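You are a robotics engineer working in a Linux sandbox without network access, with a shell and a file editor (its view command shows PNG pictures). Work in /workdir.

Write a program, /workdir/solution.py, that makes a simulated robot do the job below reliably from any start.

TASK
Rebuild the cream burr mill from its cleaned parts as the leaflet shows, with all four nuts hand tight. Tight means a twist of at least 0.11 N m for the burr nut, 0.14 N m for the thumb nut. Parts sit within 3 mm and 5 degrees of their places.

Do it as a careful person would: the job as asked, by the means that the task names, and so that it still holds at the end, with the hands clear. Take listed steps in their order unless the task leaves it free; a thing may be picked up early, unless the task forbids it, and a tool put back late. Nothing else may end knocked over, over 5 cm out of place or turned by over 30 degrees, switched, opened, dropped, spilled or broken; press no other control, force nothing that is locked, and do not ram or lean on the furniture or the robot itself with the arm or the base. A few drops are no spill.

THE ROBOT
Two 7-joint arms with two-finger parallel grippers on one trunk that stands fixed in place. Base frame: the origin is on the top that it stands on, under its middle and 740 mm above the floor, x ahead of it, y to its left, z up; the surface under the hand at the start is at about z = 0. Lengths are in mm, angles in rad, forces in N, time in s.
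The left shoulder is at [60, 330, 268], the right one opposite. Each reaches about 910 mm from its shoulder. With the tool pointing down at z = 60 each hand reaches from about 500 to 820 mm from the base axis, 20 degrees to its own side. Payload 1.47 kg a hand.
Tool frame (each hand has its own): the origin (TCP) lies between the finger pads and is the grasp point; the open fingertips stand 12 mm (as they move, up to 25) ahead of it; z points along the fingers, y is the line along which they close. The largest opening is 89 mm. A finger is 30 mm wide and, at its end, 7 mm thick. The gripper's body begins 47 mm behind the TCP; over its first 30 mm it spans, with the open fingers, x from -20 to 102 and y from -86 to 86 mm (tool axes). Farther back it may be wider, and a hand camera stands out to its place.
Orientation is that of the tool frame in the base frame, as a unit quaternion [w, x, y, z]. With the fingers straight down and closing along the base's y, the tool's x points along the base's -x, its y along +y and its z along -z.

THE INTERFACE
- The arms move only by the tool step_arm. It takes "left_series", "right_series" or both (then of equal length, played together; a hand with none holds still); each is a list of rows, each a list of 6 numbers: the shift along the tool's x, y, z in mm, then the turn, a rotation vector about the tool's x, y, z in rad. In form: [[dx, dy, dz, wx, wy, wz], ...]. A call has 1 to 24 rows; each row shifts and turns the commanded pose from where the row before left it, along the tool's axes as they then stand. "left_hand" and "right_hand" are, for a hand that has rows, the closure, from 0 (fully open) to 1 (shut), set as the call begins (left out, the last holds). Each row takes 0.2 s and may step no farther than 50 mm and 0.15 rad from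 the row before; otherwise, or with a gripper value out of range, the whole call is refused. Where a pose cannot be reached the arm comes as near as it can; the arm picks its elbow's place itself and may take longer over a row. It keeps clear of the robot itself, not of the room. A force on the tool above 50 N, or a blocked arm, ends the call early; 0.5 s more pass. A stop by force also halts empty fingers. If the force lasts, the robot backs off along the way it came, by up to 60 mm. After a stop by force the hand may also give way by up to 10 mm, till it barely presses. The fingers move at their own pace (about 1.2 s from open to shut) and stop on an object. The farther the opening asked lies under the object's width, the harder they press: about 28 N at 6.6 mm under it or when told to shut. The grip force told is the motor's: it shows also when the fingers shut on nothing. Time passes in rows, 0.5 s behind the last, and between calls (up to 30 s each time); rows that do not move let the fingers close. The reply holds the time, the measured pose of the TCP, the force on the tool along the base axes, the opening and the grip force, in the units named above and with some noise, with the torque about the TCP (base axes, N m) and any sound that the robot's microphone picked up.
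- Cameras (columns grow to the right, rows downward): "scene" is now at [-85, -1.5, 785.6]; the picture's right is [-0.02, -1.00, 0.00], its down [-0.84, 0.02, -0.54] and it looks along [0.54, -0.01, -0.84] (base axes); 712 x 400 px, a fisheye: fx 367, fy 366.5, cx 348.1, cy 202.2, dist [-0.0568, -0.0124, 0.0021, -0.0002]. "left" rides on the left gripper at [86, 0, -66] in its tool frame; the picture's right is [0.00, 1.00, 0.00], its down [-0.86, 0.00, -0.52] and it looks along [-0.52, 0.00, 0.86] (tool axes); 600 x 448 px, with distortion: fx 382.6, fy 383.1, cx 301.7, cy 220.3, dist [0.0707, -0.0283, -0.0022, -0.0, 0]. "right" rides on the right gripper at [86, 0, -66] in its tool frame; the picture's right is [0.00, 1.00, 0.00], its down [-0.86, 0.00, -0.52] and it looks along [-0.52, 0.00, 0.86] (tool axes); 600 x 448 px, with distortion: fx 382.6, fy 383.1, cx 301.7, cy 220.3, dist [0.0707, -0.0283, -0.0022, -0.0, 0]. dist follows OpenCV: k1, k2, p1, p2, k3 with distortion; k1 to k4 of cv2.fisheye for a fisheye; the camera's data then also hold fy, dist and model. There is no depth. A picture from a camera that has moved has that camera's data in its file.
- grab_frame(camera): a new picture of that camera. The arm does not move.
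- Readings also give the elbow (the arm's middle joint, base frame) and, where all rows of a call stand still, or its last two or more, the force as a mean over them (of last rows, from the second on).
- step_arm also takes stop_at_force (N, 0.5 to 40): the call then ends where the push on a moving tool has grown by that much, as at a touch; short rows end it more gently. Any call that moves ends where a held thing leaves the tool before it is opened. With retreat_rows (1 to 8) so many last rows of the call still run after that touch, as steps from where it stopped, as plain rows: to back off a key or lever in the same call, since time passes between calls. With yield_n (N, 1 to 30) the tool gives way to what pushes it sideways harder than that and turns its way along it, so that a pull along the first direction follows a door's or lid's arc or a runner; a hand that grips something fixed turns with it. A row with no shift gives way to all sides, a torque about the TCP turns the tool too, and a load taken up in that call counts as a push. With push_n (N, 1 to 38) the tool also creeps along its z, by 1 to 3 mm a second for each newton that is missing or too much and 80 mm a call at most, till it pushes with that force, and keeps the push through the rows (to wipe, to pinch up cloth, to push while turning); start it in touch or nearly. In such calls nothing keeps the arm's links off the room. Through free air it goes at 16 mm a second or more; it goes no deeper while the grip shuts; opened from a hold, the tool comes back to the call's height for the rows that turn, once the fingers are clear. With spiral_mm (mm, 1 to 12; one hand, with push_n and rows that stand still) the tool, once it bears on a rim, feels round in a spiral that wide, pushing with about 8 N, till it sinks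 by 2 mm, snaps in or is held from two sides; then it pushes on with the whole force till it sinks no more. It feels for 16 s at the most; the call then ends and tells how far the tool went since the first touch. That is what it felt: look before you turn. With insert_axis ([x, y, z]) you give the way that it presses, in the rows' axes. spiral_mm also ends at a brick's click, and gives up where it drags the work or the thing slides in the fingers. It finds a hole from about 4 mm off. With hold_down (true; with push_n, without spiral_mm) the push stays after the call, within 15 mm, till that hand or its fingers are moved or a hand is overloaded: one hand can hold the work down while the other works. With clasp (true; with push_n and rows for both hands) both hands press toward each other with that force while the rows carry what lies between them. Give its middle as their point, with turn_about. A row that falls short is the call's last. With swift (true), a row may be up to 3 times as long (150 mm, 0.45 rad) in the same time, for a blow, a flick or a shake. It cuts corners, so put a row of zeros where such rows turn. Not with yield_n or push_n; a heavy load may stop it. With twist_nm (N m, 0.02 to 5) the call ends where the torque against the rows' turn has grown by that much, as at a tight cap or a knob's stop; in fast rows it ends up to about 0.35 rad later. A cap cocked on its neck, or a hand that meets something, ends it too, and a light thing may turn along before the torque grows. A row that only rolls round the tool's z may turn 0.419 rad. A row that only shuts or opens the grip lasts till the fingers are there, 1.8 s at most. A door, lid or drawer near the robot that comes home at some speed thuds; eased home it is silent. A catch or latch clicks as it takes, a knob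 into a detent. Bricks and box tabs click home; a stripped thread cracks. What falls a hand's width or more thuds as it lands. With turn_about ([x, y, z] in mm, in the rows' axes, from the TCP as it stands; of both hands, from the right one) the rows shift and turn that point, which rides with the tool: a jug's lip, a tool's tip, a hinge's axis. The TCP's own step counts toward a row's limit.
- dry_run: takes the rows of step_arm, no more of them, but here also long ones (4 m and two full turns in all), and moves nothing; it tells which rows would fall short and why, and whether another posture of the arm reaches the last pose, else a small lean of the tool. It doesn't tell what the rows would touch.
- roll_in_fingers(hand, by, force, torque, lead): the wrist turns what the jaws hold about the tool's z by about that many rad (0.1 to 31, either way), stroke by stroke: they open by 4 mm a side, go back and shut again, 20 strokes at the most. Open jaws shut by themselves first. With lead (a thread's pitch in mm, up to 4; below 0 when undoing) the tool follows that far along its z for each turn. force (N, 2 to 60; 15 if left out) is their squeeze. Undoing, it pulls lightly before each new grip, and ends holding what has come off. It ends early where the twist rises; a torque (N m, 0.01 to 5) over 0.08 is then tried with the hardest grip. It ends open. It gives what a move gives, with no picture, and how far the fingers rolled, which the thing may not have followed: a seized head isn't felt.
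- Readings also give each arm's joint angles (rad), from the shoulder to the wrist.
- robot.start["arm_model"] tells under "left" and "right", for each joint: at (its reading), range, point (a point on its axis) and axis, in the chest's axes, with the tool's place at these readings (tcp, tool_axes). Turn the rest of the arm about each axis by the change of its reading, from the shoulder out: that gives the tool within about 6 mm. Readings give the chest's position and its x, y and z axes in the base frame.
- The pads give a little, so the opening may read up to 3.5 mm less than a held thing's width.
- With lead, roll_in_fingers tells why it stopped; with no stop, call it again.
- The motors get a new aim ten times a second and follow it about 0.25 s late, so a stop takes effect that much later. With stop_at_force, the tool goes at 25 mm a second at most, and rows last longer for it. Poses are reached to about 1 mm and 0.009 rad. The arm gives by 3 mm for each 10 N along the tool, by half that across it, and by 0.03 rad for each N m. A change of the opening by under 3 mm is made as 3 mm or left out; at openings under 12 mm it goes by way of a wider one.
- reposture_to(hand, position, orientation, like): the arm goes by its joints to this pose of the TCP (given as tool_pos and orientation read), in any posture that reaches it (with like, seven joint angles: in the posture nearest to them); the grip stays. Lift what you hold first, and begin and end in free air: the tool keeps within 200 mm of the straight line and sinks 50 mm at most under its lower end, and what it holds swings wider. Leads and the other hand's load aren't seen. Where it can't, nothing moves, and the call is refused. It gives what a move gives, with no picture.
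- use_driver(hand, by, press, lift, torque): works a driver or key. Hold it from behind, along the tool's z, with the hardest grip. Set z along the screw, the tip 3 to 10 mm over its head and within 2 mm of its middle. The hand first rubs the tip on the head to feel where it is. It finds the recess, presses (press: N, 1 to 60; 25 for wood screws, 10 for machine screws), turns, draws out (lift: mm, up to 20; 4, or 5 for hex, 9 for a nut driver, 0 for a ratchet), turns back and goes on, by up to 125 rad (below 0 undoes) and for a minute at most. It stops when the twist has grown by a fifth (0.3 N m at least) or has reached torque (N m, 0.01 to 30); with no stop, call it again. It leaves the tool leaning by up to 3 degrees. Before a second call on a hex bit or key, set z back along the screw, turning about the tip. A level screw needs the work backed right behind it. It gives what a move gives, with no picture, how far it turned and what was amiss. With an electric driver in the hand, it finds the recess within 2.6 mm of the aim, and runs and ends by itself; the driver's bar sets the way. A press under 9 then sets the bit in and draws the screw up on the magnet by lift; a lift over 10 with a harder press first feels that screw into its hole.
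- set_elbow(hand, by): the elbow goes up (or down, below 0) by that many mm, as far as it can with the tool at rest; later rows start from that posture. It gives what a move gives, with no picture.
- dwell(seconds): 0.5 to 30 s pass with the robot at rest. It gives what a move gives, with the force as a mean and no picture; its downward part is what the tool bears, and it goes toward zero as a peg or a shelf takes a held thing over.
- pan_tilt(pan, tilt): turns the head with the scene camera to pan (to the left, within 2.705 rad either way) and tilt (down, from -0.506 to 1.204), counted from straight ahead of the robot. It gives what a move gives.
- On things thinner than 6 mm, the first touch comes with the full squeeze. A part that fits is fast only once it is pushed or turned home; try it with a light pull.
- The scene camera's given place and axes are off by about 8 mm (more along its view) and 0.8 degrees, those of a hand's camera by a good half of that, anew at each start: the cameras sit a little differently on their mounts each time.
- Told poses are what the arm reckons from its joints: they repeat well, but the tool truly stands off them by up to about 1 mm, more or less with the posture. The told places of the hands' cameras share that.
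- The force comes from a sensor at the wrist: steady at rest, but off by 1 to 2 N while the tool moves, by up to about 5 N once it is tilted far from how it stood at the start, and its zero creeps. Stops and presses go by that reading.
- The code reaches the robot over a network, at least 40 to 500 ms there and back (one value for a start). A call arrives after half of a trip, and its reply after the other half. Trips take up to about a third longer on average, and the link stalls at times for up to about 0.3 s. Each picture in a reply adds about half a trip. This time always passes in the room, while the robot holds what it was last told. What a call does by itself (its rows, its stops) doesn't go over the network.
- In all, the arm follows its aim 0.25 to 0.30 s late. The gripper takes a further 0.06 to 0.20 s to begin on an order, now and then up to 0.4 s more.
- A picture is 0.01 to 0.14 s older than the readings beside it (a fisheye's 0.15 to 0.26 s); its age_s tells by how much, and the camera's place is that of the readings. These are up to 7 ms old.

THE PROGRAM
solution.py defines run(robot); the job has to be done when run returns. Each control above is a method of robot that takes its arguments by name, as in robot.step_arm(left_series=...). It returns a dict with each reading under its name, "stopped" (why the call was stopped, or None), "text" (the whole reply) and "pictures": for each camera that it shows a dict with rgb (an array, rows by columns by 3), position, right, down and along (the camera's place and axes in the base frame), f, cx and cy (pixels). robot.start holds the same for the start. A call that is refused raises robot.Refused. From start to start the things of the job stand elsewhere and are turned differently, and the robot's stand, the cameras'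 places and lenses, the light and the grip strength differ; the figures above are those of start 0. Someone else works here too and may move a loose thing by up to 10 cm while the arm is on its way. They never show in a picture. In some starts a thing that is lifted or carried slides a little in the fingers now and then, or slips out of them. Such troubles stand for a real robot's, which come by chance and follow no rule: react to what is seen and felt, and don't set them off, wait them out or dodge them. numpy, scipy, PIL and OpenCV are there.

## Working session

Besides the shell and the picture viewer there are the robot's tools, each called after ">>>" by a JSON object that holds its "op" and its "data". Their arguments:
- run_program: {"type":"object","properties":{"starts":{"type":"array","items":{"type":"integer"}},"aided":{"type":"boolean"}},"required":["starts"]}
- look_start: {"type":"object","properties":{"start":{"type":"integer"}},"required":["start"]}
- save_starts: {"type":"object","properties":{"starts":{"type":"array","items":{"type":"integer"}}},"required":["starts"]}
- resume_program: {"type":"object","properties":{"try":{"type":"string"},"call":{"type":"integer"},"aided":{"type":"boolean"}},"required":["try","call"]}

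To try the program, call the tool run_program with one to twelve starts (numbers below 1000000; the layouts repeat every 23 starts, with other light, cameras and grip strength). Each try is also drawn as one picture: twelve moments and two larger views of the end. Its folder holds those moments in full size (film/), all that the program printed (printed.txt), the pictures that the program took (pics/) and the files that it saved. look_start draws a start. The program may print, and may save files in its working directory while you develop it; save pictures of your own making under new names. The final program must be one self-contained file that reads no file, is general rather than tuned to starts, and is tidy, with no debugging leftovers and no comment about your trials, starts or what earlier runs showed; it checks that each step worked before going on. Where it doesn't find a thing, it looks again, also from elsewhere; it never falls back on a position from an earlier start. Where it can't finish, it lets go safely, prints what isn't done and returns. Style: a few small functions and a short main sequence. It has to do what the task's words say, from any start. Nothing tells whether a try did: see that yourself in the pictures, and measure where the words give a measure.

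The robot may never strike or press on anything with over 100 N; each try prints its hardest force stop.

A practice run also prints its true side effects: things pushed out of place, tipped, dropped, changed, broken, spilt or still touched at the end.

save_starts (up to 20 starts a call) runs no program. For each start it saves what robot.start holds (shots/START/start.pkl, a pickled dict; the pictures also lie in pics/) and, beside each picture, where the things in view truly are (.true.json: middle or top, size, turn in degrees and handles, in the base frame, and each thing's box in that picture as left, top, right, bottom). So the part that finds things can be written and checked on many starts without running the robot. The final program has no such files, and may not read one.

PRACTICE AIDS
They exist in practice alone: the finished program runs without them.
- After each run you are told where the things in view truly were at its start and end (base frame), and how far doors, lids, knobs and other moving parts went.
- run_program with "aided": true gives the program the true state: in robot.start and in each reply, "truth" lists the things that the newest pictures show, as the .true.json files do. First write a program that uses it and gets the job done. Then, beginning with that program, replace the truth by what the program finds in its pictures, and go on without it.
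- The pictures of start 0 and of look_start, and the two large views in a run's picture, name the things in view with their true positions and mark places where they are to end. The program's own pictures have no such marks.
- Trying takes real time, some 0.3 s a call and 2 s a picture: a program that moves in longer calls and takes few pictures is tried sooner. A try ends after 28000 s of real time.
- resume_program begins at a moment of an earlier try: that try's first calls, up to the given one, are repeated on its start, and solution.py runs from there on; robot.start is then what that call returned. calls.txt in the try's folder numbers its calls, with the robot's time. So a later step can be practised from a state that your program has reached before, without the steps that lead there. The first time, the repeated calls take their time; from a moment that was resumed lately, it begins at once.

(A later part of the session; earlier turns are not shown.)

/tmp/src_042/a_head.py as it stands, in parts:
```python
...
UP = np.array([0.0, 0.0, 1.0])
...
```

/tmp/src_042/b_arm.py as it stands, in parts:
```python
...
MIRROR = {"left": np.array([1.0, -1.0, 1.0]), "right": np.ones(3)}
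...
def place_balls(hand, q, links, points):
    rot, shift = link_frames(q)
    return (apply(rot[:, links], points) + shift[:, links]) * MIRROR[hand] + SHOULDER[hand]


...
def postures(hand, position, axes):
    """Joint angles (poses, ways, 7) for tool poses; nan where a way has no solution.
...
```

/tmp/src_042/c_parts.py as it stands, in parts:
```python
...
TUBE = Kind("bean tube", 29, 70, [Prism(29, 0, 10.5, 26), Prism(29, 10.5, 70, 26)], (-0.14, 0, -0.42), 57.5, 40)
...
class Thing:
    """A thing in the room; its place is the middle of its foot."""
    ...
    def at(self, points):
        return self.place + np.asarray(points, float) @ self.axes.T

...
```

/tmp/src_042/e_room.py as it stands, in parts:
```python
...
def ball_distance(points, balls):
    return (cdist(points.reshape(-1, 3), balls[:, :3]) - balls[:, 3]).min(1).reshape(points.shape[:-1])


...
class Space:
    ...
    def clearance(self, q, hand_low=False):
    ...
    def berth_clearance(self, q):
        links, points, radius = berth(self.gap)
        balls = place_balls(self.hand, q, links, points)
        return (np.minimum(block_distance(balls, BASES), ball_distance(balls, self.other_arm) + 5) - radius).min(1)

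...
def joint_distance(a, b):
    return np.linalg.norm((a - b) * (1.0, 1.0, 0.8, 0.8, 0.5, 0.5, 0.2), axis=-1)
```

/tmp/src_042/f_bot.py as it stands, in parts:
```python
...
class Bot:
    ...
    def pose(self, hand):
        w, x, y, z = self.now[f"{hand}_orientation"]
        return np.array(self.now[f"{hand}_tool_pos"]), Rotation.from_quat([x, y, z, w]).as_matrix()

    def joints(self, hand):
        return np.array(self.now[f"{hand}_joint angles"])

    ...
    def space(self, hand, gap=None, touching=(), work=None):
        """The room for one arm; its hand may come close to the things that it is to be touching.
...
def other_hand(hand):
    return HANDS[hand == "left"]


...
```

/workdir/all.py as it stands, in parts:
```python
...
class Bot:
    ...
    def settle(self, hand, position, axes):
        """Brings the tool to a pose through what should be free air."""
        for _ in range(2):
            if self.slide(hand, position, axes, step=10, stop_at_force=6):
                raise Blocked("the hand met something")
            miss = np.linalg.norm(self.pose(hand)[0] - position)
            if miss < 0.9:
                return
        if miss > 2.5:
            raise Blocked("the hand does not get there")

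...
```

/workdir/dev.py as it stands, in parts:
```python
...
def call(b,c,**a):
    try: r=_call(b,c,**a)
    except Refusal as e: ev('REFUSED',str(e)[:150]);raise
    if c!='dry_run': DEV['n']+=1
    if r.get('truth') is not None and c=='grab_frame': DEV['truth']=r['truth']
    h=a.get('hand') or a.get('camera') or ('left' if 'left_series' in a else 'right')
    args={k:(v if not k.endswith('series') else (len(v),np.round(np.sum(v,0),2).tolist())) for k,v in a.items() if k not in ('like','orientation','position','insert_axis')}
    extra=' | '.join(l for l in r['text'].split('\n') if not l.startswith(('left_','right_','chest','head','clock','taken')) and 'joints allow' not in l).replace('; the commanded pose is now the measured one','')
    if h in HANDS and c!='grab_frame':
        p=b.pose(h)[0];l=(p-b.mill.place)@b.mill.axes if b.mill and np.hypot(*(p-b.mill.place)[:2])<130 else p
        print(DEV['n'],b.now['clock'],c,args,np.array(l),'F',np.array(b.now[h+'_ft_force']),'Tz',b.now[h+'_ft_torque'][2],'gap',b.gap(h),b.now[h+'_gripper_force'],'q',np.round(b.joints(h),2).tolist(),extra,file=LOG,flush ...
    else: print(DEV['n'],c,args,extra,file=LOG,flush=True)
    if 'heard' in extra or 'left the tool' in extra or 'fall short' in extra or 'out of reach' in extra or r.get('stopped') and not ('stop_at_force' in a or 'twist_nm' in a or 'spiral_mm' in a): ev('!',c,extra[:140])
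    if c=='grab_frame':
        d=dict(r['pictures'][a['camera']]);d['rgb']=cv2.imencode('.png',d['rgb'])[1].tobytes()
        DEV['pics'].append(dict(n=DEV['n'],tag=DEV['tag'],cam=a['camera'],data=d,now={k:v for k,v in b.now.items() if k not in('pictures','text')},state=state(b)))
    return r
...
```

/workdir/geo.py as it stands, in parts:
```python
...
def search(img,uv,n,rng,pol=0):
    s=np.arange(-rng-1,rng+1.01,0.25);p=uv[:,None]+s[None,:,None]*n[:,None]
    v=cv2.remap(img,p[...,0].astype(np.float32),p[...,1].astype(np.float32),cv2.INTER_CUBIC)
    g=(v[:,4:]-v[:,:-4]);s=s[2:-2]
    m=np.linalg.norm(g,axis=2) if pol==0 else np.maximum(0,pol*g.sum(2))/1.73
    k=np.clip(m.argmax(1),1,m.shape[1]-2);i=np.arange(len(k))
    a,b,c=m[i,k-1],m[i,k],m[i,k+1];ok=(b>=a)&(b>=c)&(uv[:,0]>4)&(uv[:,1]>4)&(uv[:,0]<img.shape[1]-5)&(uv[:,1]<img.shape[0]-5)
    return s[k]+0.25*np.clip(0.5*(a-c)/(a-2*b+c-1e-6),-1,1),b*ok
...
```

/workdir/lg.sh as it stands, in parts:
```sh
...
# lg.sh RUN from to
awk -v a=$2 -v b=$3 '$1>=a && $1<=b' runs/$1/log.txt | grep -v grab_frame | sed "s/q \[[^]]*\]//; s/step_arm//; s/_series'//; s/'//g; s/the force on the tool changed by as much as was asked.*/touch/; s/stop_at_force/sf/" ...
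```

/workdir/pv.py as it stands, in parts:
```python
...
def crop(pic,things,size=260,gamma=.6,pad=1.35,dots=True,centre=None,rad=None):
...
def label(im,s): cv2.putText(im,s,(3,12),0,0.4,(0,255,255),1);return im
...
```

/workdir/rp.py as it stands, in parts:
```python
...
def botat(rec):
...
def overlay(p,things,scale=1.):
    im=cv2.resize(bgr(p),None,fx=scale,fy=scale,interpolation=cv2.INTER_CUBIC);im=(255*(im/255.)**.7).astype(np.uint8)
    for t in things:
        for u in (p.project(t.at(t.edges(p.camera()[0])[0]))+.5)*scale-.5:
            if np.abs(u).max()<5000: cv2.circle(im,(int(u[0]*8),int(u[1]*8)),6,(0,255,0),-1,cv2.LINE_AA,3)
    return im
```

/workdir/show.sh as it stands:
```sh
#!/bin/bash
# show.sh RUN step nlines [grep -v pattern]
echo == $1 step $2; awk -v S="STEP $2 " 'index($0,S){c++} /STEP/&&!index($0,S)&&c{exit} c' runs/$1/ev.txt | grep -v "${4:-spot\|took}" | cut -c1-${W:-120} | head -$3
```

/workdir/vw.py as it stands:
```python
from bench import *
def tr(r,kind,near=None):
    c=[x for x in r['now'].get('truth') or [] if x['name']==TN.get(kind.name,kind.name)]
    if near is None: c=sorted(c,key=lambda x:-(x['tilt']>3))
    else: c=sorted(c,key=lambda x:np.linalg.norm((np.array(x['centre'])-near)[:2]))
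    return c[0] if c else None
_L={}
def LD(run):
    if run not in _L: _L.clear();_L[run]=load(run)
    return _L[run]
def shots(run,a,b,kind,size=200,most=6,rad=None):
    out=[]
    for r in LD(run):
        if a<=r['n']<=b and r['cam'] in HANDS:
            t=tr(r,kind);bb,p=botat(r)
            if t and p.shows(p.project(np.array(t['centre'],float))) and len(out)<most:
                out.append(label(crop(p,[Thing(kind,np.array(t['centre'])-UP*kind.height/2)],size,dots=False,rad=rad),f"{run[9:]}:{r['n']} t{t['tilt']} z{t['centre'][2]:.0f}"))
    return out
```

```bash
cd /workdir; cat > q30.py <<'EOF'
from vw import *
for run,n,h in (('042_start22',536,'left'),('042_start9',782,'right')):
    b,p=at(LD(run),n);print(run,b.mill.place,b.pose(h)[0],b.joints(other_hand(h)))
    q0=b.joints(h);pos,ax=b.pose(h);Q=postures(h,pos-UP*12,ax)[0];q0=Q[np.nanargmin(joint_distance(Q,q0))]
    rolls=np.arange(-24,25,2)*.1;q=q0+np.outer(rolls*MIRROR[h][1],np.eye(7)[6])
    sp=b.space(h,30,[b.mill]+b.mounted);print(' with load',sp.clearance(q,True).round().astype(int))
    b.grips[h]=None;sp=b.space(h,30,[b.mill]+b.mounted);print(' no load  ',sp.clearance(q,True).round().astype(int));print(' berth    ',sp.berth_clearance(q).round().astype(int))
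    links,points,radius=sp.shape;balls=place_balls(h,q,links,points);print(' other    ',(ball_distance(balls,sp.other_arm)-5-radius).min(1).round().astype(int))
    print(' q7',q[:,6])
EOF
python3 q30.py; grep -h screwed runs/042_*/ev.txt | awk '{printf "%s ",$3}'; echo; for s in 5 9 22; do grep -A12 "STEP 4 " runs/042_start$s/ev.txt | grep "screwed\|take"; done
```

```text
042_start22 [ 154.3 -200.3    0. ] [ 110.1 -199.6  212.1] [ 2.  -0.4  0.   1.1  0.   0.6 -0. ]
 with load [ 10  11  10  11  15  21  12   6   3   2   5  11  19   1 -19 -21 -25 -25 -21 -17   4  18  10   5   2]
 no load   [ 10  11  10  11  15  21  12   6   3   2   5  11  19   1 -19 -21 -25 -25 -21 -17   4  18  10   5   2]
 berth     [ 10  11  10  11  15  21  12   6   3   2   5  11  19   1 -19 -21 -21 -21 -21 -17   4  18  10   5   2]
 other     [ 27  26  28  32  37  40  34  30  28  28  29  33  34  15  -2 -17 -25 -25 -15   0  17  35  33  29  27]
 q7 [ 2.8  2.6  2.4  2.2  2.   1.8  1.6  1.4  1.2  1.   0.8  0.6  0.4  0.2  0.  -0.2 -0.4 -0.6 -0.8 -1.  -1.2 -1.4 -1.6 -1.8 -2. ]
042_start9 [228.6 283.2   0. ] [192.  309.7 213. ] [ 1.4 -0.5  0.   1.1  0.   0.6 -0. ]
 with load [  3   3   2   5   9  11   3  -2  -5  -4   0   7  11 -10 -21 -26 -33 -29 -21 -15   6   9   2  -3  -5]
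 no load   [  3   3   2   5   9  11   3  -2  -5  -4   0   7  11 -10 -21 -26 -33 -29 -21 -15   6   9   2  -3  -5]
 berth     [  3   3   2   5   9  11   3  -2  -5  -4   0   7  11 -10 -21 -26 -23 -26 -21 -15   6   9   2  -3  -5]
 other     [ 19  20  22  27  33  31  26  22  21  21  24  27  23   4 -13 -26 -33 -29 -16   0  18  27  25  22  20]
 q7 [-4.8 -4.6 -4.4 -4.2 -4.  -3.8 -3.6 -3.4 -3.2 -3.  -2.8 -2.6 -2.4 -2.2 -2.  -1.8 -1.6 -1.4 -1.2 -1.  -0.8 -0.6 -0.4 -0.2 -0. ]
53 39 35 35 53 39 35 38 53 35 35 35 53 38 39 35 53 53 39 35 35 53 35 35 35 53 35 38 39 53 39 38 38 50 38 39 39 53 53 
382  take left pitch 0.0 cost 1.6 [42.6 97.8]
473   screwed 53 calls Tz -0.1
432  take right pitch 0.0 cost 1.1 [141.5 -29.2]
215  take left pitch 0.0 cost 0.2 [363.7   7.2]
295   screwed 53 calls Tz -0.18
```

```bash
cd /workdir; W=150 ./show.sh 042_start8 3 14; W=150 ./show.sh 042_start8 5 60 "spot\|took\|carry_out"
```

```text
== 042_start8 step 3
152 STEP 3 cone burr t=327 real=394
152  take right pitch 0.3 cost 0.8 [-39. 149.]
169   x set_down no free way for the arm
169   x carry_out no free way for the arm
169   x set_down no free way for the arm
169   x put_aside no free way for the arm
220 survey 13 pics, missing []
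220 STEP 3 cone burr t=472 real=570
235   lower 0.09478636441209431 F [-0.1  0.2  0.8]
237  take right pitch 0.0 cost 0.1 [262.5 -47.5]
245   exam cone burr -> cone burr 0.8 e(-1.6,-0.7,0.0) 0.43/1.00
264   grip [ 0.  0. -0.] t0 e(-0.0,-0.6,0.1) 0.44/0.78
264   mill [-0.2 -1.5  0. ] e(-0.1,-1.8,0.0) y-0.2 0.61/0.57 seat [0. 0. 0.]
266   grip [ 0.  0. -0.] t0 e(-0.2,-1.2,-0.2) 0.42/0.78
== 042_start8 step 5
360 STEP 5 spacer t=766 real=946
360  take left pitch 0.55 cost 2.5 [145.7 357.4]
370   x take the hand met something
386 found 4 [('spacer', 'e(-0.5,-0.6,0.0)')]
386 STEP 5 spacer t=823 real=1000
386   x plan no hand gets at it
386 STEP 5 spacer t=823 real=1003
386  take left pitch -1.0 cost 2.8 [145.5 355.4]
399   exam spacer -> spacer 2.1 e(0.6,1.3,0.0) 0.71/1.00
403 ! step_arm left hand out of reach, approached as far as the arm can: row 2 (row 2: the arm would meet the robot's body; short by 4.0 mm and 0.0 ra
404 ! step_arm left hand out of reach, approached as far as the arm can: row 1 (row 1: the arm would meet the robot's body; short by 5.0 mm and 0.0 ra
405   x take the hand does not get there
421 found 4 [('spacer', 'e(-0.8,-0.9,0.0)')]
421 STEP 5 spacer t=890 real=1057
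421   x plan no hand gets at it
463 survey 12 pics, missing []
463 STEP 5 spacer t=966 real=1129
463  take left pitch -1.0 cost 2.9 [145.1 354.2]
476   exam spacer -> spacer 3.3 e(0.5,1.3,0.0) 0.69/1.00
480 ! step_arm left hand out of reach, approached as far as the arm can: row 2 (row 2: the arm would meet the robot's body; short by 5.0 mm and 0.0 ra
481 ! step_arm left hand out of reach, approached as far as the arm can: row 1 (row 1: the arm would meet the robot's body; short by 5.0 mm and 0.0 ra
482   x take the hand does not get there
501 found 5 [('spacer', 'e(0.4,0.1,0.0)')]
501 STEP 5 spacer t=1047 real=1197
501   x plan no hand gets at it
501 STEP 5 spacer t=1047 real=1200
501  take left pitch 0.55 cost 2.3 [146.4 356.1]
508 ! step_arm stops so far: 1, the hardest at 52 N | stopped in row 3 (left hand): the force on the tool passed its limit at 52 N (the readings are f
513   exam spacer -> spacer 1.2 e(-0.2,1.1,0.0) 0.76/1.00
519   x take the hand does not get there
534 found 4 [('spacer', 'e(0.5,-0.9,0.0)')]
534 STEP 5 spacer t=1117 real=1270
534   x plan no hand gets at it
578 survey 12 pics, missing []
578 STEP 5 spacer t=1201 real=1346
578  take left pitch 0.55 cost 2.0 [145.5 354.6]
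592   exam spacer -> spacer 1.5 e(-1.6,-0.4,0.0) 0.51/1.00
594   x take the hand met something
610 found 5 [('spacer', 'e(-1.0,-0.6,0.0)')]
610   x put_aside it has slipped out of the fingers
610   x put_aside it has slipped out of the fingers
612 TRUTH [('burr mill', [0.0, 171.0], 0), ('dosing cup', [14.0, 66.0], 0), ('chute', [74.0, 110.0], 2), ('sweeper wheel', [125.0, 139.0], 0), ('cone 
612 END real=1415 cpu=153 rss=317
```

```bash
cd /workdir; awk '($1>=361 && $1<=371) || ($1>=505 && $1<=520)|| ($1>=592 && $1<=595)' runs/042_start8/log.txt | grep -v grab_frame | sed "s/step_arm//; s/_series'//; s/'//g; s/the force on the tool changed by as much as was asked.*/touch/; s/stop_at_force/sf/"| cut -c1-290; cat > q31.py <<'EOF'
from vw import *
P=LD('042_start8');out=[]
for r in P:
    if 360<r['n']<372 or 505<r['n']<515:
        b,p=botat(r);out.append(label(cv2.resize(overlay(p,[b.mill]),(400,300)),str(r['n'])))
cv2.imwrite('v/a.png',np.vstack([np.hstack((out+[np.zeros_like(out[0])]*4)[i:i+3]) for i in range(0,len(out),3)]))
EOF
python3 q31.py
```

```text
361 773.0  {left: (1, [0.0, 0.0, 0.0, 0.0, 0.0, 0.0]), left_hand: 0.651685393258427} [  50.7   54.4 1023.9] F [ 1.1  1.1 -0.5] Tz -0.17 gap 31.4 0.0 q [1.56, -0.45, 0.02, 1.1, 0.05, 0.6, -0.02] 
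362 775.6 reposture_to {hand: right} [  2.2 -35.3 595.4] F [-1.  -0.7  0.2] Tz -0.04 gap 28.8 0.0 q [1.03, 0.11, 0.24, 1.19, -0.1, 1.09, -0.61] 
363 778.3 reposture_to {hand: right} [ 148.6  -66.7 1023.2] F [-1.5 -0.2 -1.6] Tz -0.15 gap 28.8 0.1 q [1.21, -0.45, 0.01, 1.1, 0.03, 0.6, -0.02] 
364 780.9 reposture_to {hand: left} [256.7 -50.9 837. ] F [0.7 2.5 0.3] Tz -0.27 gap 31.4 0.0 q [1.01, -0.44, 0.04, 1.46, 0.07, 0.71, -0.02] 
365 783.5 reposture_to {hand: left} [465.9  56.9 610.2] F [-0.4  2.5  0.8] Tz -0.24 gap 31.4 0.0 q [0.52, -0.44, 0.04, 1.82, 0.06, 0.83, 0.0] 
366 785.2 reposture_to {hand: left} [510.3 290.5 384.1] F [-0.7  1.5  0.9] Tz -0.1 gap 31.4 0.0 q [0.02, -0.43, 0.05, 2.17, 0.06, 0.95, 0.01] 
367 787.8 reposture_to {hand: left} [363.9 461.4 197.4] F [ 0.7 -0.2  0.1] Tz -0.02 gap 31.4 0.0 q [-0.51, -0.42, 0.08, 2.53, 0.07, 1.06, 0.01] 
368 789.4 reposture_to {hand: left} [ 39.4 116.   95.2] F [ 6.2  8.4 11. ] Tz 0.41 gap 30.7 0.0 q [-0.51, -0.48, 0.04, 2.9, 0.08, 1.25, 0.01] 
370 791.4  {left: (6, [-3.92, 0.27, 53.42, 0.03, -0.01, 0.0]), sf: 6} [ 38.7 116.4  94.5] F [ 1.6 -1.1 -0.2] Tz -0.19 gap 31.4 0.0 q [-0.51, -0.48, 0.04, 2.9, 0.08, 1.25, 0.01] stopped in row 1 (left hand): touch
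371 795.4  {left: (1, [0.0, 0.0, 0.0, 0.0, 0.0, 0.0]), left_hand: 0.0} [ 40.4 118.2  96.1] F [-3.6  8.6  2. ] Tz 0.15 gap 86.7 0.1 q [-0.52, -0.48, 0.02, 2.9, 0.07, 1.26, -0.0] 
505 1065.0 reposture_to {hand: left} [532.8 307.4 686. ] F [-2.7  3.2  0.8] Tz -0.41 gap 31.4 0.0 q [0.02, -0.45, 0.02, 1.7, 0.03, 0.81, 0.01] 
506 1067.0 reposture_to {hand: left} [460.4 403.5 315.7] F [-0.4  0.9  0.4] Tz -0.05 gap 31.4 0.1 q [-0.24, -0.46, 0.04, 2.31, 0.05, 1.02, 0.02] 
507 1068.9 reposture_to {hand: left} [ 33.7 123.6  92.1] F [4.6 2.8 8.3] Tz 0.13 gap 31.7 1.9 q [-0.5, -0.47, 0.04, 2.91, 0.08, 1.25, 0.02] 
508 1070.3  {left: (3, [0.0, 0.0, 0.0, 0.0, 0.0, -1.2])} [ 34.5 123.4  98.5] F [ 2.  -1.  -0.7] Tz -0.17 gap 31.4 0.1 q [-0.56, -0.54, 0.09, 2.92, 0.11, 1.27, 0.36] stops so far: 1, the hardest at 52 N | stopped in row 3 (left hand): the force on the tool passed its limit at 52 N (the read
510 1073.2  {left: (6, [0.0, 0.0, 0.0, 0.0, 0.0, 2.4])} [ 36.  123.2  98.9] F [ 1.8 -1.1 -0.7] Tz -0.16 gap 31.4 0.1 q [-0.12, -0.57, -0.4, 2.92, -0.12, 1.27, -1.83] stops so far: 1, the hardest at 52 N
512 1075.4  {left: (3, [0.0, 0.0, 0.0, 0.0, 0.0, -1.2])} [ 35.6 123.3  99.4] F [ 2.1 -1.2 -0.6] Tz -0.18 gap 31.4 0.1 q [-0.33, -0.54, -0.17, 2.92, -0.0, 1.26, -0.73] stops so far: 1, the hardest at 52 N
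515 1081.0  {left: (7, [-1.5, -1.67, 55.58, 0.03, -0.05, -0.82]), sf: 6} [163.  367.1  53.5] F [ 1.6 -1.1 -0.8] Tz -0.15 gap 31.4 0.0 q [-0.46, -0.43, 0.03, 3.02, 0.07, 1.09, 0.01] stops so far: 1, the hardest at 52 N
516 1082.1  {left: (1, [-0.78, -0.17, 2.81, -0.0, -0.01, -0.03]), sf: 6} [163.  367.1  53.5] F [ 1.7 -1.1 -0.8] Tz -0.15 gap 31.4 0.1 q [-0.46, -0.43, 0.03, 3.02, 0.07, 1.09, 0.01] stops so far: 1, the hardest at 52 N
517 1085.0  {left: (3, [0.3, -0.09, -42.34, 0.0, 0.0, 0.0]), sf: 10} [177.8 377.4  85.5] F [-1.7  2.2  1.4] Tz -0.13 gap 30.7 0.0 q [-0.47, -0.48, 0.02, 2.94, 0.05, 1.23, 0.0] stops so far: 1, the hardest at 52 N | stopped in row 3 (left hand): touch
518 1087.0  {left: (1, [0.0, 0.0, 0.0, 0.0, 0.0, 0.0]), left_hand: 0.5651685393258427} [175.7 378.8  84.1] F [-3.8  7.  -4.5] Tz 0.04 gap 37.1 0.1 q [-0.48, -0.48, 0.01, 2.94, 0.04, 1.22, -0.0] stops so far: 1, the hardest at 52 N
519 1088.3  {left: (1, [0.06, 0.1, -7.44, 0.0, 0.0, 0.0]), sf: 10} [ 32.1 124.7  90.7] F [ 2.  -1.2 -1. ] Tz -0.18 gap 39.0 0.0 q [-0.46, -0.47, 0.02, 2.91, 0.05, 1.24, 0.01] stops so far: 1, the hardest at 52 N
520 1091.8  {left: (1, [0.0, 0.0, 0.0, 0.0, 0.0, 0.0]), left_hand: 0.0} [180.5 379.9  89.5] F [-5.1  7.6 -0.2] Tz 0.01 gap 86.4 0.1 q [-0.48, -0.47, 0.01, 2.92, 0.05, 1.24, -0.01] stops so far: 1, the hardest at 52 N
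594 1238.0  {left: (5, [3.06, -2.19, 45.59, 0.02, -0.02, -0.03]), sf: 6} [ 17.3 121.7  91.4] F [ 1.6 -1.  -0.8] Tz -0.12 gap 30.7 0.1 q [-0.3, -0.51, 0.02, 2.93, 0.02, 1.25, -0.07] stops so far: 1, the hardest at 52 N | stopped in row 1 (left hand): touch
595 1241.7  {left: (1, [0.0, 0.0, 0.0, 0.0, 0.0, 0.0]), left_hand: 0.0} [ 16.6 122.7  91.8] F [-1.1  1.6  0.8] Tz -0.2 gap 88.0 0.1 q [-0.31, -0.51, 0.02, 2.93, 0.02, 1.25, -0.07] stops so far: 1, the hardest at 52 N
```

```bash
cd /workdir; W=150 ./show.sh 042_start7 13 22; W=150 ./show.sh 042_start7 14 30 "spot\|took\|carry_out"; W=150 ./show.sh 042_start3 13 100 "spot\|took\|carry_out\|x stand"; W=150 ./show.sh 042_start3 14 16 "spot\|took\|carry_out"
```

```text
== 042_start7 step 13
682 STEP 13 bean tube t=1353 real=2007
682  take right pitch 0.0 cost 0.2 [333.7 108.6]
702   grip [0. 0. 0.] t0 e(-2.4,-0.7,0.1) 0.29/0.63
702   mill [-0.3 -0.1  0. ] e(-3.7,-1.9,0.0) y0.1 0.64/0.41 seat [ 0.  -0.5  0.1]
705   grip [ 0.  0. -0.] t0 e(-1.5,-1.1,-0.1) 0.31/0.63
705   mill [0.1 0.1 0. ] e(-3.6,-1.8,0.0) y0.1 0.57/0.43 seat [-2.3  1.1 -0. ]
709   grip [0. 0. 0.] t0 e(-2.2,-1.1,0.7) TILT2 0.28/0.63
710   lower [ -0.6  -1.2 164.6] F [ 3.5 -0.4 -1.8]
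715    seen [ 2.  -0.2  6.5] t0 e(-2.2,-0.5,-0.9) TILT1 0.41/0.96
720    seen [ 2.3  0.  -0.3] t1 e(-2.9,-0.3,-0.7) 0.40/0.99
720   pressed 17.8 F [ 0.2 -0.4 -0.8]
722   seat bean  [0.7 0.6 0. ] t1 0.47/1.00 0.47/1.00 true e(-2.9,-1.4,-0.4)
== 042_start7 step 14
722 STEP 14 stopper t=1422 real=2136
722  take right pitch 0.0 cost 0.4 [424.1 234.1]
744   grip [0. 0. 0.] t0 e(-0.9,-0.7,0.3) 0.28/0.65
744   mill [-0.5 -0.4  0. ] e(-4.1,-2.2,0.0) y0.0 0.59/0.39 seat [ 1.5  0.8 -0. ]
746   grip [0. 0. 0.] t0 e(-0.6,-0.6,0.2) 0.40/0.66
746   mill [ 0.2 -0.2  0. ] e(-3.9,-2.4,0.0) y0.1 0.45/0.41 seat [ 1.5  1.1 -0. ]
750   grip [-2.3 -0.8 -0.5] t4 e(-2.7,-1.0,1.6) TILT3 0.57/0.65
750   x dip_in it has caught on the rim
752   grip [ 0.  0. -0.] t4 e(-3.3,-0.5,0.7) TILT2 0.38/0.65
752   mill [0.1 0.4 0. ] e(-3.8,-2.0,0.0) y0.1 0.59/0.40 seat [-1.5 -1.8  0. ]
754   grip [0. 0. 0.] t0 e(-2.2,-0.7,0.1) TILT2 0.39/0.65
754   mill [-0.   0.1  0. ] e(-3.8,-1.8,0.0) y0.0 0.66/0.38 seat [-0.7 -1.5 -0. ]
760   grip [0.8 0.3 1.7] t3 e(-0.4,-0.5,2.2) TILT3 0.51/0.64
760   x dip_in it has caught on the rim
762   grip [0. 0. 0.] t2 e(-1.1,-0.5,1.9) TILT4 0.42/0.64
762   mill [0.  0.3 0. ] e(-3.8,-1.5,0.0) y0.0 0.68/0.39 seat [ 2.8  0.3 -0.1]
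764   grip [0. 0. 0.] t0 e(-1.1,0.0,1.2) TILT2 0.35/0.63
764   mill [-0.1  0.1  0. ] e(-3.9,-1.5,0.0) y0.1 0.60/0.40 seat [ 3.2  0.2 -0.2]
769   grip [0. 0. 0.] t1 e(-1.0,-0.3,1.4) TILT2 0.48/0.64
769   x dip_in it has caught on the rim
770   x fit it has caught on the rim
776   x set_down the hand met something
776   x put_aside the hand met something
819 found 13 []
819 survey 13 pics, missing []
819 STEP 14 stopper t=1598 real=2461
829   x set_down the hand met something
829   x put_aside the hand met something
833   x set_down the hand met something
833   x put_aside the hand met something
== 042_start3 step 13
715 STEP 13 bean tube t=1196 real=1770
715  take left pitch 0.0 cost 0.4 [314.4 634.1]
733 ! step_arm heard: thud
734 ! reposture_to stopped (left hand): the held thing left the tool
734   x fit the arm did not keep to its way (stopped (left hand): the held thing left the tool; the commanded pose is now the measured one)
740 found 2 [('bean tube*2', '-')]
740 STEP 13 bean tube t=1231 real=1800
740  take left pitch 0.3 cost 0.5 [287.  441.4]
749   exam bean tube*2 -> bean tube 0.1 - 0.46/1.00
750   x take it stands otherwise than it seemed
750  take left pitch 0.0 cost 0.4 [286.3 441.2]
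757   exam bean tube -> bean tube*2 0.6 - 0.46/1.00
758   x take it stands otherwise than it seemed
758  take left pitch 0.3 cost 0.4 [286.5 441.8]
765   exam bean tube*2 -> bean tube 0.7 - 0.48/1.00
766   x take it stands otherwise than it seemed
766  take left pitch 0.0 cost 0.4 [286.3 441. ]
773   exam bean tube -> bean tube*2 1.0 - 0.49/1.00
774   x take it stands otherwise than it seemed
774  take left pitch 0.3 cost 0.4 [286.5 441.9]
781   exam bean tube*2 -> bean tube 0.6 - 0.51/1.00
782   x take it stands otherwise than it seemed
782  take left pitch 0.0 cost 0.4 [286.4 441.5]
789   exam bean tube -> bean tube*2 0.4 - 0.47/1.00
790   x take it stands otherwise than it seemed
790  take left pitch 0.3 cost 0.4 [286.6 442.2]
797   exam bean tube*2 -> bean tube 1.0 - 0.44/1.00
798   x take it stands otherwise than it seemed
798  take left pitch 0.0 cost 0.4 [286.2 441.1]
805   exam bean tube -> bean tube*2 0.6 - 0.45/1.00
806   x take it stands otherwise than it seemed
806 STEP 13 bean tube t=1297 real=1870
806  take left pitch 0.3 cost 0.4 [286.9 441.6]
813   exam bean tube*2 -> bean tube 0.6 - 0.49/1.00
814   x take it stands otherwise than it seemed
814  take left pitch 0.0 cost 0.4 [286.6 441. ]
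821   exam bean tube -> bean tube*2 0.6 - 0.49/1.00
822   x take it stands otherwise than it seemed
822  take left pitch 0.3 cost 0.4 [286.9 441.6]
829   exam bean tube*2 -> bean tube 0.5 - 0.51/1.00
830   x take it stands otherwise than it seemed
830  take left pitch 0.0 cost 0.4 [286.2 441.5]
837   exam bean tube -> bean tube*2 0.7 - 0.48/1.00
838   x take it stands otherwise than it seemed
838  take left pitch 0.3 cost 0.4 [286.7 442. ]
845   exam bean tube*2 -> bean tube*2 0.6 - 0.50/1.00
862   lower 2.092977893713318 F [0.3 0.4 0. ]
864  take left pitch 0.0 cost 0.5 [315. 405.]
874   exam bean tube -> bean tube*1 25.4 e(-0.0,0.1,6.0) y-179.5 TILT90 0.47/1.00
875   x take it stands otherwise than it seemed
875  take right pitch 0.3 cost 1.8 [297.1 387.2]
889   exam bean tube*1 -> bean tube*1 2.4 e(-2.3,0.1,6.0) y178.6 TILT90 0.34/1.00
898 ! step_arm stopped in row 4 (right hand): the held thing left the tool
899   x take it has slipped out of the fingers
910 found 2 []
951 found 11 [('stopper', 'e(0.6,1.3,0.0)')]
977 found 18 [('stopper', 'e(0.7,1.3,0.0)')]
1023 found 31 [('stopper', 'e(0.6,1.2,0.0)')]
1049 found 36 [('stopper', 'e(0.6,1.1,0.0)')]
1049 survey 36 pics, missing ['bean tube']
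1049 STEP 13 bean tube t=1652 real=2198
1065 found 3 []
1106 found 12 [('stopper', 'e(0.3,0.4,0.0)')]
1134 found 19 [('stopper', 'e(0.3,0.4,0.0)'), ('bean tube*1', 'e(-0.4,1.8,8.0) y0.7 TILT90')]
1134 survey 19 pics, missing []
1134 STEP 13 bean tube t=1794 real=2314
1134  take right pitch 0.3 cost 2.1 [311.6 238.8]
1146   exam bean tube*1 -> bean tube*1 1.5 e(-0.8,0.4,8.0) y0.4 TILT90 0.43/1.00
1155 ! step_arm stopped in row 4 (right hand): the held thing left the tool
1156   x take it has slipped out of the fingers
1164 found 1 [('bean tube*1', 'e(0.0,1.2,12.0) y0.7 TILT90')]
1164 STEP 13 bean tube t=1843 real=2357
1164  take right pitch 0.3 cost 1.6 [305.  260.2]
1176   exam bean tube*1 -> bean tube*1 0.9 e(-0.6,0.6,12.0) y0.5 TILT90 0.44/1.00
1199   lower -0.1579637747441751 F [-0.5 -0.3  0.9]
1201  take left pitch 0.0 cost 0.3 [355. -75.]
1213   exam bean tube -> bean tube 1.0 e(0.1,0.4,0.0) 0.55/1.00
1229   grip [0. 0. 0.] t0 e(-0.3,0.7,-0.1) 0.36/0.58
1229   mill [-0.5 -1.4  0. ] e(-1.0,-0.2,0.0) y0.0 0.69/0.39 seat [1.1 1.1 0. ]
1232   grip [0. 0. 0.] t0 e(-0.1,0.3,-0.2) 0.42/0.58
1232   mill [0.1 0.1 0. ] e(-0.9,-0.1,0.0) y0.0 0.68/0.38 seat [ 0.9  0.2 -0.1]
1236   grip [ 0.  0. -0.] t0 e(-0.3,0.4,0.0) TILT1 0.33/0.58
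1237   lower [  0.2   1.6 162.7] F [0.2 0.7 0. ]
1242    seen [0.9 0.  5.7] t0 e(0.2,0.9,0.2) 0.55/0.95
1248    seen [0.3 0.2 0.7] t1 e(0.6,1.1,0.2) TILT1 0.52/0.98
1248   pressed 17.3 F [0.5 0.3 0.4]
1250   seat bean  [1.2 0.2 0.3] t1 0.52/1.00 0.52/1.00 true e(-0.6,0.7,-0.4) TILT1
== 042_start3 step 14
1250 STEP 14 stopper t=1973 real=2513
1250  take left pitch 0.0 cost 0.1 [437.3 297.4]
1268   grip [0. 0. 0.] t0 e(-0.3,0.6,0.9) 0.54/0.65
1268   mill [-0.2 -0.2  0. ] e(-1.1,-0.3,0.0) y0.1 0.56/0.38 seat [ 1.3 -0.4 -0.2]
1270   grip [0. 0. 0.] t0 e(0.4,0.2,0.3) 0.47/0.65
1270   mill [ 0.1 -0.1  0. ] e(-1.0,-0.4,0.0) y0.0 0.65/0.38 seat [ 1.2 -0.4 -0.2]
1274   grip [-0.3  1.3 -0.3] t4 e(-0.6,1.2,1.5) TILT4 0.65/0.64
1274   x dip_in it has caught on the rim
1276   grip [0. 0. 0.] t3 e(-0.2,1.5,1.5) TILT3 0.46/0.64
1276   mill [0.2 0.2 0. ] e(-0.8,-0.2,0.0) y0.0 0.68/0.38 seat [1.1 0.8 0. ]
1278   grip [0. 0. 0.] t0 e(0.1,1.0,-0.8) 0.56/0.63
1278   mill [-0.1 -0.1  0. ] e(-0.9,-0.3,0.0) y0.1 0.71/0.38 seat [ 1.7  1.6 -0. ]
1280   x fit the hand met something
1287   x set_down the hand met something
1287   x put_aside the hand met something
1327 found 11 []
```

```bash
cd /workdir; f(){ awk -v a=$2 -v b=$3 '$1>=a && $1<=b' runs/$1/log.txt | grep -v grab_frame | sed "s/ q \[[^]]*\]//; s/step_arm//; s/_series'//; s/'//g; s/the force on the tool changed by as much as was asked.*/touch/; s/stop_at_force/sf/"| cut -c1-190; }; f 042_start7 745 771; echo; f 042_start3 1269 1281; echo; for s in 4 5 6 10 11 14 15; do echo $s; W=130 ./show.sh 042_start$s 14 30 "spot\|took\|carry_out\|mill\|STEP\|take\|TRUTH\|END\|==" | tail -n +3; done
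```

```text
745 1463.1  {right: (2, [0.91, 0.5, 13.3, -0.0, -0.0, -0.0]), sf: 6} [  0.3   1.6 284. ] F [ 0.2  0.6 -0.5] Tz 0.02 gap 20.0 22.6 
747 1465.3  {right: (2, [0.03, -0.67, 10.2, -0.0, -0.0, -0.0]), sf: 6} [ -0.4   1.3 273.7] F [-0.4 -0.1 -0.5] Tz 0.02 gap 20.0 22.8 
748 1466.4  {right: (1, [1.18, -0.19, -0.6, -0.0, -0.07, 0.01]), sf: 6} [ -1.    2.9 274.3] F [-0.2  0.4 -1. ] Tz 0.02 gap 20.0 21.7 
749 1471.3  {right: (20, [-0.71, 0.42, 9.88, 0.0, 0.07, -0.0]), sf: 14} [ -0.8   2.7 267.9] F [2.  0.1 4. ] Tz 0.02 gap 20.0 22.1 
751 1474.1  {right: (5, [0.14, -0.02, -22.37, 0.0, 0.0, 0.0]), sf: 12} [ -0.7   1.2 287. ] F [ 0.   0.1 -2.7] Tz 0.01 gap 20.0 22.2 
753 1476.2  {right: (1, [-4.27, 1.57, 2.7, -0.0, 0.08, -0.0]), sf: 6} [  1.6  -2.7 284.4] F [ 0.   0.1 -2.4] Tz 0.02 gap 20.0 22.7 
755 1478.5  {right: (2, [-0.55, -0.53, 10.1, 0.0, 0.01, -0.0]), sf: 6} [ -0.1  -2.5 276.6] F [-1.4  0.5  2.3] Tz 0.02 gap 20.0 22.1 
756 1479.6  {right: (1, [-0.16, 1.32, 2.31, 0.0, -0.0, 0.01]), sf: 6} [  0.9  -2.3 276.5] F [-2.3  1.6  5.8] Tz 0.05 gap 20.0 22.6 
757 1480.7  {right: (1, [-1.33, 0.32, 1.73, -0.0, 0.06, -0.0]), sf: 6} [  1.7  -4.  275.6] F [-3.2  0.4  6.6] Tz 0.04 gap 20.0 22.5 
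758 1481.8  {right: (1, [0.31, -0.52, 1.0, -0.0, -0.0, 0.0]), sf: 6} [  1.4  -3.4 275.2] F [-2.8  0.6  7.7] Tz 0.03 gap 20.0 22.4 
759 1486.7  {right: (20, [-0.57, -0.18, 10.27, -0.0, -0.07, 0.0]), sf: 14} [  1.4  -1.1 269.8] F [-3.1 -0.5 14.4] Tz 0.03 gap 20.0 22.4 
761 1489.3  {right: (4, [1.66, 0.07, -18.7, 0.0, 0.0, 0.0]), sf: 12} [  1.7  -2.5 277.5] F [ 0.3  0.4 -2.7] Tz 0.02 gap 20.0 22.1 
763 1491.5  {right: (1, [5.18, -1.4, -4.78, 0.0, -0.03, -0.0]), sf: 6} [  0.6   2.4 282.8] F [ 0.4  0.  -2.7] Tz 0.02 gap 20.0 22.4 
765 1493.8  {right: (2, [-0.41, 0.08, 10.15, 0.0, 0.0, -0.0]), sf: 6} [  0.5   2.2 272.5] F [ 0.   0.2 -2.6] Tz 0.01 gap 20.0 21.7 
766 1495.0  {right: (1, [-0.55, 0.34, -0.46, 0.0, 0.07, -0.0]), sf: 6} [  0.9   0.4 272.9] F [-2.  -0.8 -1.6] Tz 0.02 gap 20.0 22.4 
767 1496.2  {right: (1, [1.17, -0.15, 0.08, -0.0, 0.0, 0.0]), sf: 6} [  0.8   2.7 273.4] F [-2.7 -1.4 -2.7] Tz 0.01 gap 20.0 22.5 
768 1501.0  {right: (20, [-1.27, -0.07, 10.13, 0.0, -0.07, 0.0]), sf: 14} [  1.2   4.9 271. ] F [-1.  -2.8  9.9] Tz 0.01 gap 20.0 22.6 
770 1504.0  {right: (2, [1.56, -0.03, -26.54, 0.0, 0.0, 0.0]), sf: 10} [  1.    2.9 289.6] F [ 0.2  0.  -3.2] Tz 0.02 gap 20.0 22.5 
771 1506.8  {right: (8, [26.26, -43.59, -21.35, 0.02, -0.01, -0.73])} [-49.7  13.4 311.5] F [-0.3  0.1 -2.6] Tz 0.02 gap 20.0 22.2 

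1269 1997.8  {left: (2, [-0.3, -1.08, 12.9, -0.01, -0.0, -0.0]), sf: 6} [ -0.4   1.4 284. ] F [0.5 0.5 0.1] Tz 0.03 gap 19.6 22.6 
1271 1999.3  {left: (1, [0.42, -0.01, 9.3, 0.0, -0.0, 0.0]), sf: 6} [ -0.4   1.4 274.9] F [0.5 0.4 0.1] Tz 0.03 gap 19.6 22.3 
1272 2000.2  {left: (1, [1.38, 0.16, -0.11, 0.01, -0.07, 0.0]), sf: 6} [  1.2   1.2 275.5] F [0.6 0.2 0.1] Tz 0.03 gap 19.6 22.6 
1273 2004.8  {left: (20, [-0.53, -0.14, 10.39, -0.01, 0.07, -0.0]), sf: 14} [  1.1   1.5 268.5] F [ 0.7 -0.9  5.6] Tz 0.03 gap 19.6 22.1 
1275 2006.8  {left: (5, [-0.13, 0.06, -22.5, 0.0, 0.0, 0.0]), sf: 12} [ -0.5   1.1 287.5] F [ 0.7  0.4 -1.7] Tz 0.02 gap 19.6 22.3 
1277 2008.2  {left: (1, [-2.44, -0.7, 2.54, 0.0, 0.06, -0.0]), sf: 6} [ -3.2   2.  285.2] F [ 0.6  0.4 -1.6] Tz 0.02 gap 19.6 22.5 
1279 2010.1  {left: (2, [-0.86, -0.04, 10.21, -0.0, 0.01, 0.01]), sf: 6} [ -2.5   1.8 278.3] F [ 0.6  0.5 -1.5] Tz 0.02 gap 19.6 22.1 stopped in row 2 (left hand): touch
1280 2011.6  {left: (1, [1.17, 0.17, -19.25, 0.0, 0.0, 0.0]), sf: 10} [ -2.6   1.4 298. ] F [ 0.6  0.5 -1.6] Tz 0.01 gap 19.6 22.2 
1281 2014.0  {left: (7, [9.65, -7.93, -22.81, 0.06, -0.02, -0.65])} [  3.7  11.9 320.6] F [ 0.7  0.7 -1.4] Tz 0.01 gap 19.6 22.7 

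4
732   grip [0. 0. 0.] t0 e(1.2,0.1,0.4) 0.42/0.65
736   grip [ 0.  0. -0.] t0 e(1.3,0.1,0.4) 0.41/0.65
737   lower [ -0.1   1.1 222.2] F [ 0.2  0.6 -1.4]
742    seen [0.8 0.1 3.2] t0 e(1.7,0.3,0.3) 0.48/0.79
747    seen [ 0.4  0.  -0.1] t0 e(1.2,0.2,-0.0) 0.45/0.78
747   pressed 17.4 F [ 0.  -0.2 -0.3]
749   seat stopp [0.3 0.7 0.3] t0 0.49/0.96 0.49/0.96 true e(0.8,-0.9,-0.4)
749   x put_aside it has slipped out of the fingers
749   x put_aside it has slipped out of the fingers
5
987   grip [0. 0. 0.] t0 e(-0.6,-0.9,-0.1) 0.46/0.65
992   grip [0. 0. 0.] t0 e(-0.6,0.4,0.4) TILT1 0.44/0.65
993   lower [ -0.8  -0.5 220.6] F [ 1.  -0.2  0.4]
998    seen [-0.2 -0.2  2.3] t1 e(-1.6,0.3,-0.2) TILT1 0.53/0.79
1003    seen [ 0.3 -0.8 -0.4] t0 e(-1.1,-0.3,-0.9) 0.55/0.81
1003   pressed 18.3 F [ 0.4 -0.1 -0.5]
1005   seat stopp [ 0.1  0.5 -0.6] t0 0.55/0.94 0.55/0.94 true e(-1.2,-0.5,-0.4)
1005   x put_aside it has slipped out of the fingers
1009   x put_aside it has slipped out of the fingers
6
866   grip [0. 0. 0.] t0 e(-0.6,-0.1,-0.1) 0.44/0.65
871   grip [0. 0. 0.] t0 e(-0.9,-0.7,0.2) TILT1 0.43/0.65
872   lower [  0.2   2.3 220.8] F [-1.1 -0.5  1.6]
877    seen [-0.6 -0.8  1.4] t1 e(-0.9,-0.9,-0.1) TILT1 0.50/0.79
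880 ! step_arm stopped in row 4 (right hand): the held thing left the tool
882    seen [-0.1 -0.3 -0.7] t0 e(-0.3,-1.4,-1.1) 0.49/0.80
882   pressed 17.8 F [-1.  -0.8  0.3]
884   seat stopp [ 1.4 -0.8 -0.8] t0 0.53/0.95 0.52/0.95 true e(-1.5,-0.5,-0.4)
884   x put_aside it has slipped out of the fingers
887   x put_aside it has slipped out of the fingers
10
728   grip [ 0.  0. -0.] t0 e(-1.0,0.7,-0.9) 0.44/0.65
733   grip [0. 0. 0.] t0 e(-0.8,0.3,-0.2) TILT1 0.41/0.64
734   lower [ -0.2   2.9 220.4] F [-1.3  0.   1.4]
739    seen [-0.2 -0.2  0.9] t1 e(-2.1,0.9,-1.0) TILT1 0.57/0.80
744    seen [-0.7 -0.2 -1. ] t1 e(-1.7,0.8,-1.8) 0.52/0.81
744   pressed 17.5 F [-0.6 -0.1  0.2]
746   seat stopp [ 1.1  0.  -1.5] t1 0.57/0.98 0.56/0.98 true e(-2.8,0.7,-0.4)
746   x put_aside it has slipped out of the fingers
748   x put_aside it has slipped out of the fingers
11
897   grip [0. 0. 0.] t0 e(1.1,0.0,-0.0) 0.43/0.65
903   grip [0. 0. 0.] t0 e(1.2,-0.0,1.1) TILT2 0.35/0.64
904   lower [ -1.6   0.6 222.8] F [-0.2  0.3  0.1]
909    seen [ 0.4 -0.5  3.2] t1 e(0.9,-0.5,-0.8) 0.48/0.77
914    seen [ 0.7 -0.  -0.4] t1 e(1.2,-0.0,-0.4) 0.47/0.79
914   pressed 18.0 F [0.1 0.7 0. ]
916   seat stopp [-0.   1.4  0. ] t1 0.49/0.93 0.49/0.93 true e(1.4,-1.7,-0.4)
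916   x put_aside it has slipped out of the fingers
916   x put_aside it has slipped out of the fingers
14
899   grip [0. 0. 0.] t0 e(0.9,-1.7,0.6) 0.40/0.64
904   grip [0. 0. 0.] t0 e(0.1,-1.6,0.3) TILT1 0.52/0.64
905   lower [  0.1   1.7 221. ] F [ 0.4 -0.2  0.4]
910    seen [-0.4 -0.6  2.6] t0 e(-0.3,-2.6,-0.1) 0.59/0.79
918    seen [ 0.3 -0.1  0.2] t0 e(0.3,-2.2,-0.5) 0.57/0.80
918   pressed 17.6 F [ 0.4 -0.4 -0.4]
920   seat stopp [ 1.5  0.5 -0.3] t0 0.59/0.97 0.59/0.97 true e(-1.1,-2.3,-0.4)
920   x put_aside it has slipped out of the fingers
920   x put_aside it has slipped out of the fingers
15
757   x set_down no free way for the arm
757   x put_aside no free way for the arm
758 ! step_arm stopped in row 5 (left hand): the held thing left the tool
813 found 15 []
813 survey 15 pics, missing []
813   x put_aside it has slipped out of the fingers
828 found 3 [('stopper', 'e(0.5,-1.4,0.0)')]
844   exam stopper -> stopper 0.4 e(0.8,-1.5,0.0) 0.56/1.00
867   grip [0. 0. 0.] t0 e(-0.6,0.3,0.7) 0.42/0.68
869   grip [0. 0. 0.] t0 e(-1.2,-0.4,0.6) 0.52/0.67
873   grip [-0.9 -0.6 -0.1] t2 e(-1.9,-0.7,0.8) TILT1 0.62/0.66
874   lower [  1.    1.6 222.1] F [ 0.9 -0.6  1.1]
879    seen [ 0.2 -0.5  3.6] t1 e(-1.8,-0.8,-0.1) 0.60/0.79
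884    seen [-0.1 -0.2  0.2] t1 e(-2.1,-0.5,-0.4) 0.57/0.82
884   pressed 17.9 F [ 0.9 -1.  -0.1]
886   seat stopp [ 2.2  1.3 -0.1] t1 0.59/0.99 0.59/0.99 true e(-4.3,-1.8,-0.4)
886   x put_aside it has slipped out of the fingers
886   x put_aside it has slipped out of the fingers
```

```bash
cd /workdir; for d in runs/04[02]_start*; do python3 - $d <<'EOF'
import sys,re
d=sys.argv[1];L=[l for l in open(d+'/log.txt') if 'grab_frame' not in l]
ev=open(d+'/ev.txt').read().split('\n');steps=[(int(l.split()[0]),int(l.split()[2])) for l in ev if ' STEP ' in l]
P=lambda l:[float(x) for x in re.search(r"\} \[([^\]]*)\]",l).group(1).split()]
F=lambda l:re.search(r"F \[([^\]]*)\]",l).group(1).split()
out=''
for i,l in enumerate(L):
    if "(20, [" in l and "'stop_at_force': 14" in l:
        n=int(l.split()[0]);st=[s for m,s in steps if m<=n][-1]
        if st==int(__import__('os').environ.get('ST',14)):
            g=[e for e in ev if e.startswith(f'{n+1}   grip')];lo=[e for e in ev if e.startswith(f'{n+2}   lower')]
            print(d[5:],n,'z %.1f -> %.1f'%(P(L[i-1])[2],P(l)[2]),'Fz',F(L[i-1])[2],'->',*F(l),'STOP' if 'stopped' in l else '',re.sub(r'e\(.*\)','',g[0][11:60]) if g else '',lo[0][12:32] if lo else '')
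EOF
done; grep -n "^749 " runs/042_start7/log.txt | cut -c1-600
```

```text
040_start1 972 z 275.0 -> 267.1 Fz -0.7 -> -0.2 1.2 4.6  [0. 0. 0.] t0  0.47/0.66 [  0.2   0.3 218.7] 
040_start13 714 z 273.6 -> 267.5 Fz 0.1 -> 0.5 0.6 5.  [ 0.  0. -0.] t0  TILT2 0.36/0.64 [  0.4  -0.  221.7] 
040_start16 779 z 274.5 -> 267.3 Fz -1. -> -0.6 1.3 2.6  [0. 0. 0.] t0  TILT1 0.53/0.65 [ -0.6   0.5 223. ] 
040_start17 720 z 273.2 -> 266.7 Fz -0.5 -> 1.9 1.4 3.6  [-1.2 -0.4 -0.6] t2  TILT1 0.65/0 [  0.5   1.7 222.6] 
040_start18 826 z 275.6 -> 266.2 Fz -0.3 -> -0.1 0.5 4.2  [ 0.  0. -0.] t0  TILT1 0.50/0.65 [  1.3  -0.9 220.3] 
040_start19 746 z 275.7 -> 268.0 Fz -0.4 -> -2.4 2.1 5.8  [ 0.  0. -0.] t1  TILT2 0.34/0.63 [ -1.   -1.5 222.7] 
040_start20 787 z 274.5 -> 267.7 Fz -0.9 -> -0.6 -0.1 3.2  [0. 0. 0.] t1  TILT1 0.46/0.65 [ -0.2   1.1 224.7] 
040_start21 720 z 274.5 -> 267.2 Fz -0.1 -> -0.3 0.7 3.3  [0. 0. 0.] t0  0.54/0.63 [  1.7   0.5 218.9] 
042_start10 732 z 274.2 -> 265.9 Fz -0.1 -> -1.7 -0.3 3.4  [0. 0. 0.] t0  TILT1 0.41/0.64 [ -0.2   2.9 220.4] 
042_start11 902 z 274.6 -> 267.2 Fz -0.4 -> 0.3 2. 3.8  [0. 0. 0.] t0  TILT2 0.35/0.64 [ -1.6   0.6 222.8] 
042_start14 903 z 273.8 -> 266.0 Fz -0.8 -> -1. -1.1 3.7  [0. 0. 0.] t0  TILT1 0.52/0.64 [  0.1   1.7 221. ] 
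042_start15 872 z 274.5 -> 267.3 Fz -0.2 -> 2.2 -0.3 3.2  [-0.9 -0.6 -0.1] t2  TILT1 0.62/0 [  1.    1.6 222.1] 
042_start3 1273 z 275.5 -> 268.5 Fz 0.1 -> 0.7 -0.9 5.6   [-0.3  1.3 -0.3] t4  TILT4 0.65/0 
042_start4 735 z 275.6 -> 267.7 Fz -0.4 -> 1.6 -0.5 3.3  [ 0.  0. -0.] t0  0.41/0.65 [ -0.1   1.1 222.2] 
042_start5 991 z 274.5 -> 267.1 Fz -0.3 -> 2.2 -0.2 4.2  [0. 0. 0.] t0  TILT1 0.44/0.65 [ -0.8  -0.5 220.6] 
042_start6 870 z 275.0 -> 266.9 Fz 0.1 -> -0.2 0.9 3.8  [0. 0. 0.] t0  TILT1 0.43/0.65 [  0.2   2.3 220.8] 
042_start7 749 z 274.3 -> 267.9 Fz -1. -> 2. 0.1 4.  [-2.3 -0.8 -0.5] t4  TILT3 0.57/0 
042_start7 759 z 275.2 -> 269.8 Fz 7.7 -> -3.1 -0.5 14.4  [0.8 0.3 1.7] t3  TILT3 0.51/0.64 
042_start7 768 z 273.4 -> 271.0 Fz -2.7 -> -1. -2.8 9.9  [0. 0. 0.] t1  TILT2 0.48/0.64 
749:749 1471.3 step_arm {'right_series': (20, [-0.71, 0.42, 9.88, 0.0, 0.07, -0.0]), 'stop_at_force': 14} [ -0.8   2.7 267.9] F [2.  0.1 4. ] Tz 0.02 gap 20.0 22.1 q [0.41, -0.35, -0.03, 2.27, -0.01, 1.21, 0.07] 
```

```bash
cd /workdir; cat > q31.py <<'EOF'
from vw import *
P=LD('042_start3');out=[]
t=Thing(TUBE,np.array([286.6,441.3,0]))
for r in P:
    if 736<=r['n']<=757 or 1208<=r['n']<=1213:
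        b,p=botat(r);tt=t if r['n']<900 else Thing(TUBE,np.array([355.,-75,0]));x=tr(r,TUBE)
        out.append(label(crop(p,[tt],200,dots=False),f"{r['n']} {x and (x['tilt'],x['centre'])}"))
cv2.imwrite('v/a.png',np.vstack([np.hstack((out+[np.zeros_like(out[0])]*6)[i:i+6]) for i in range(0,len(out),6)]))
EOF
python3 q31.py
```

```text
(no output)
```

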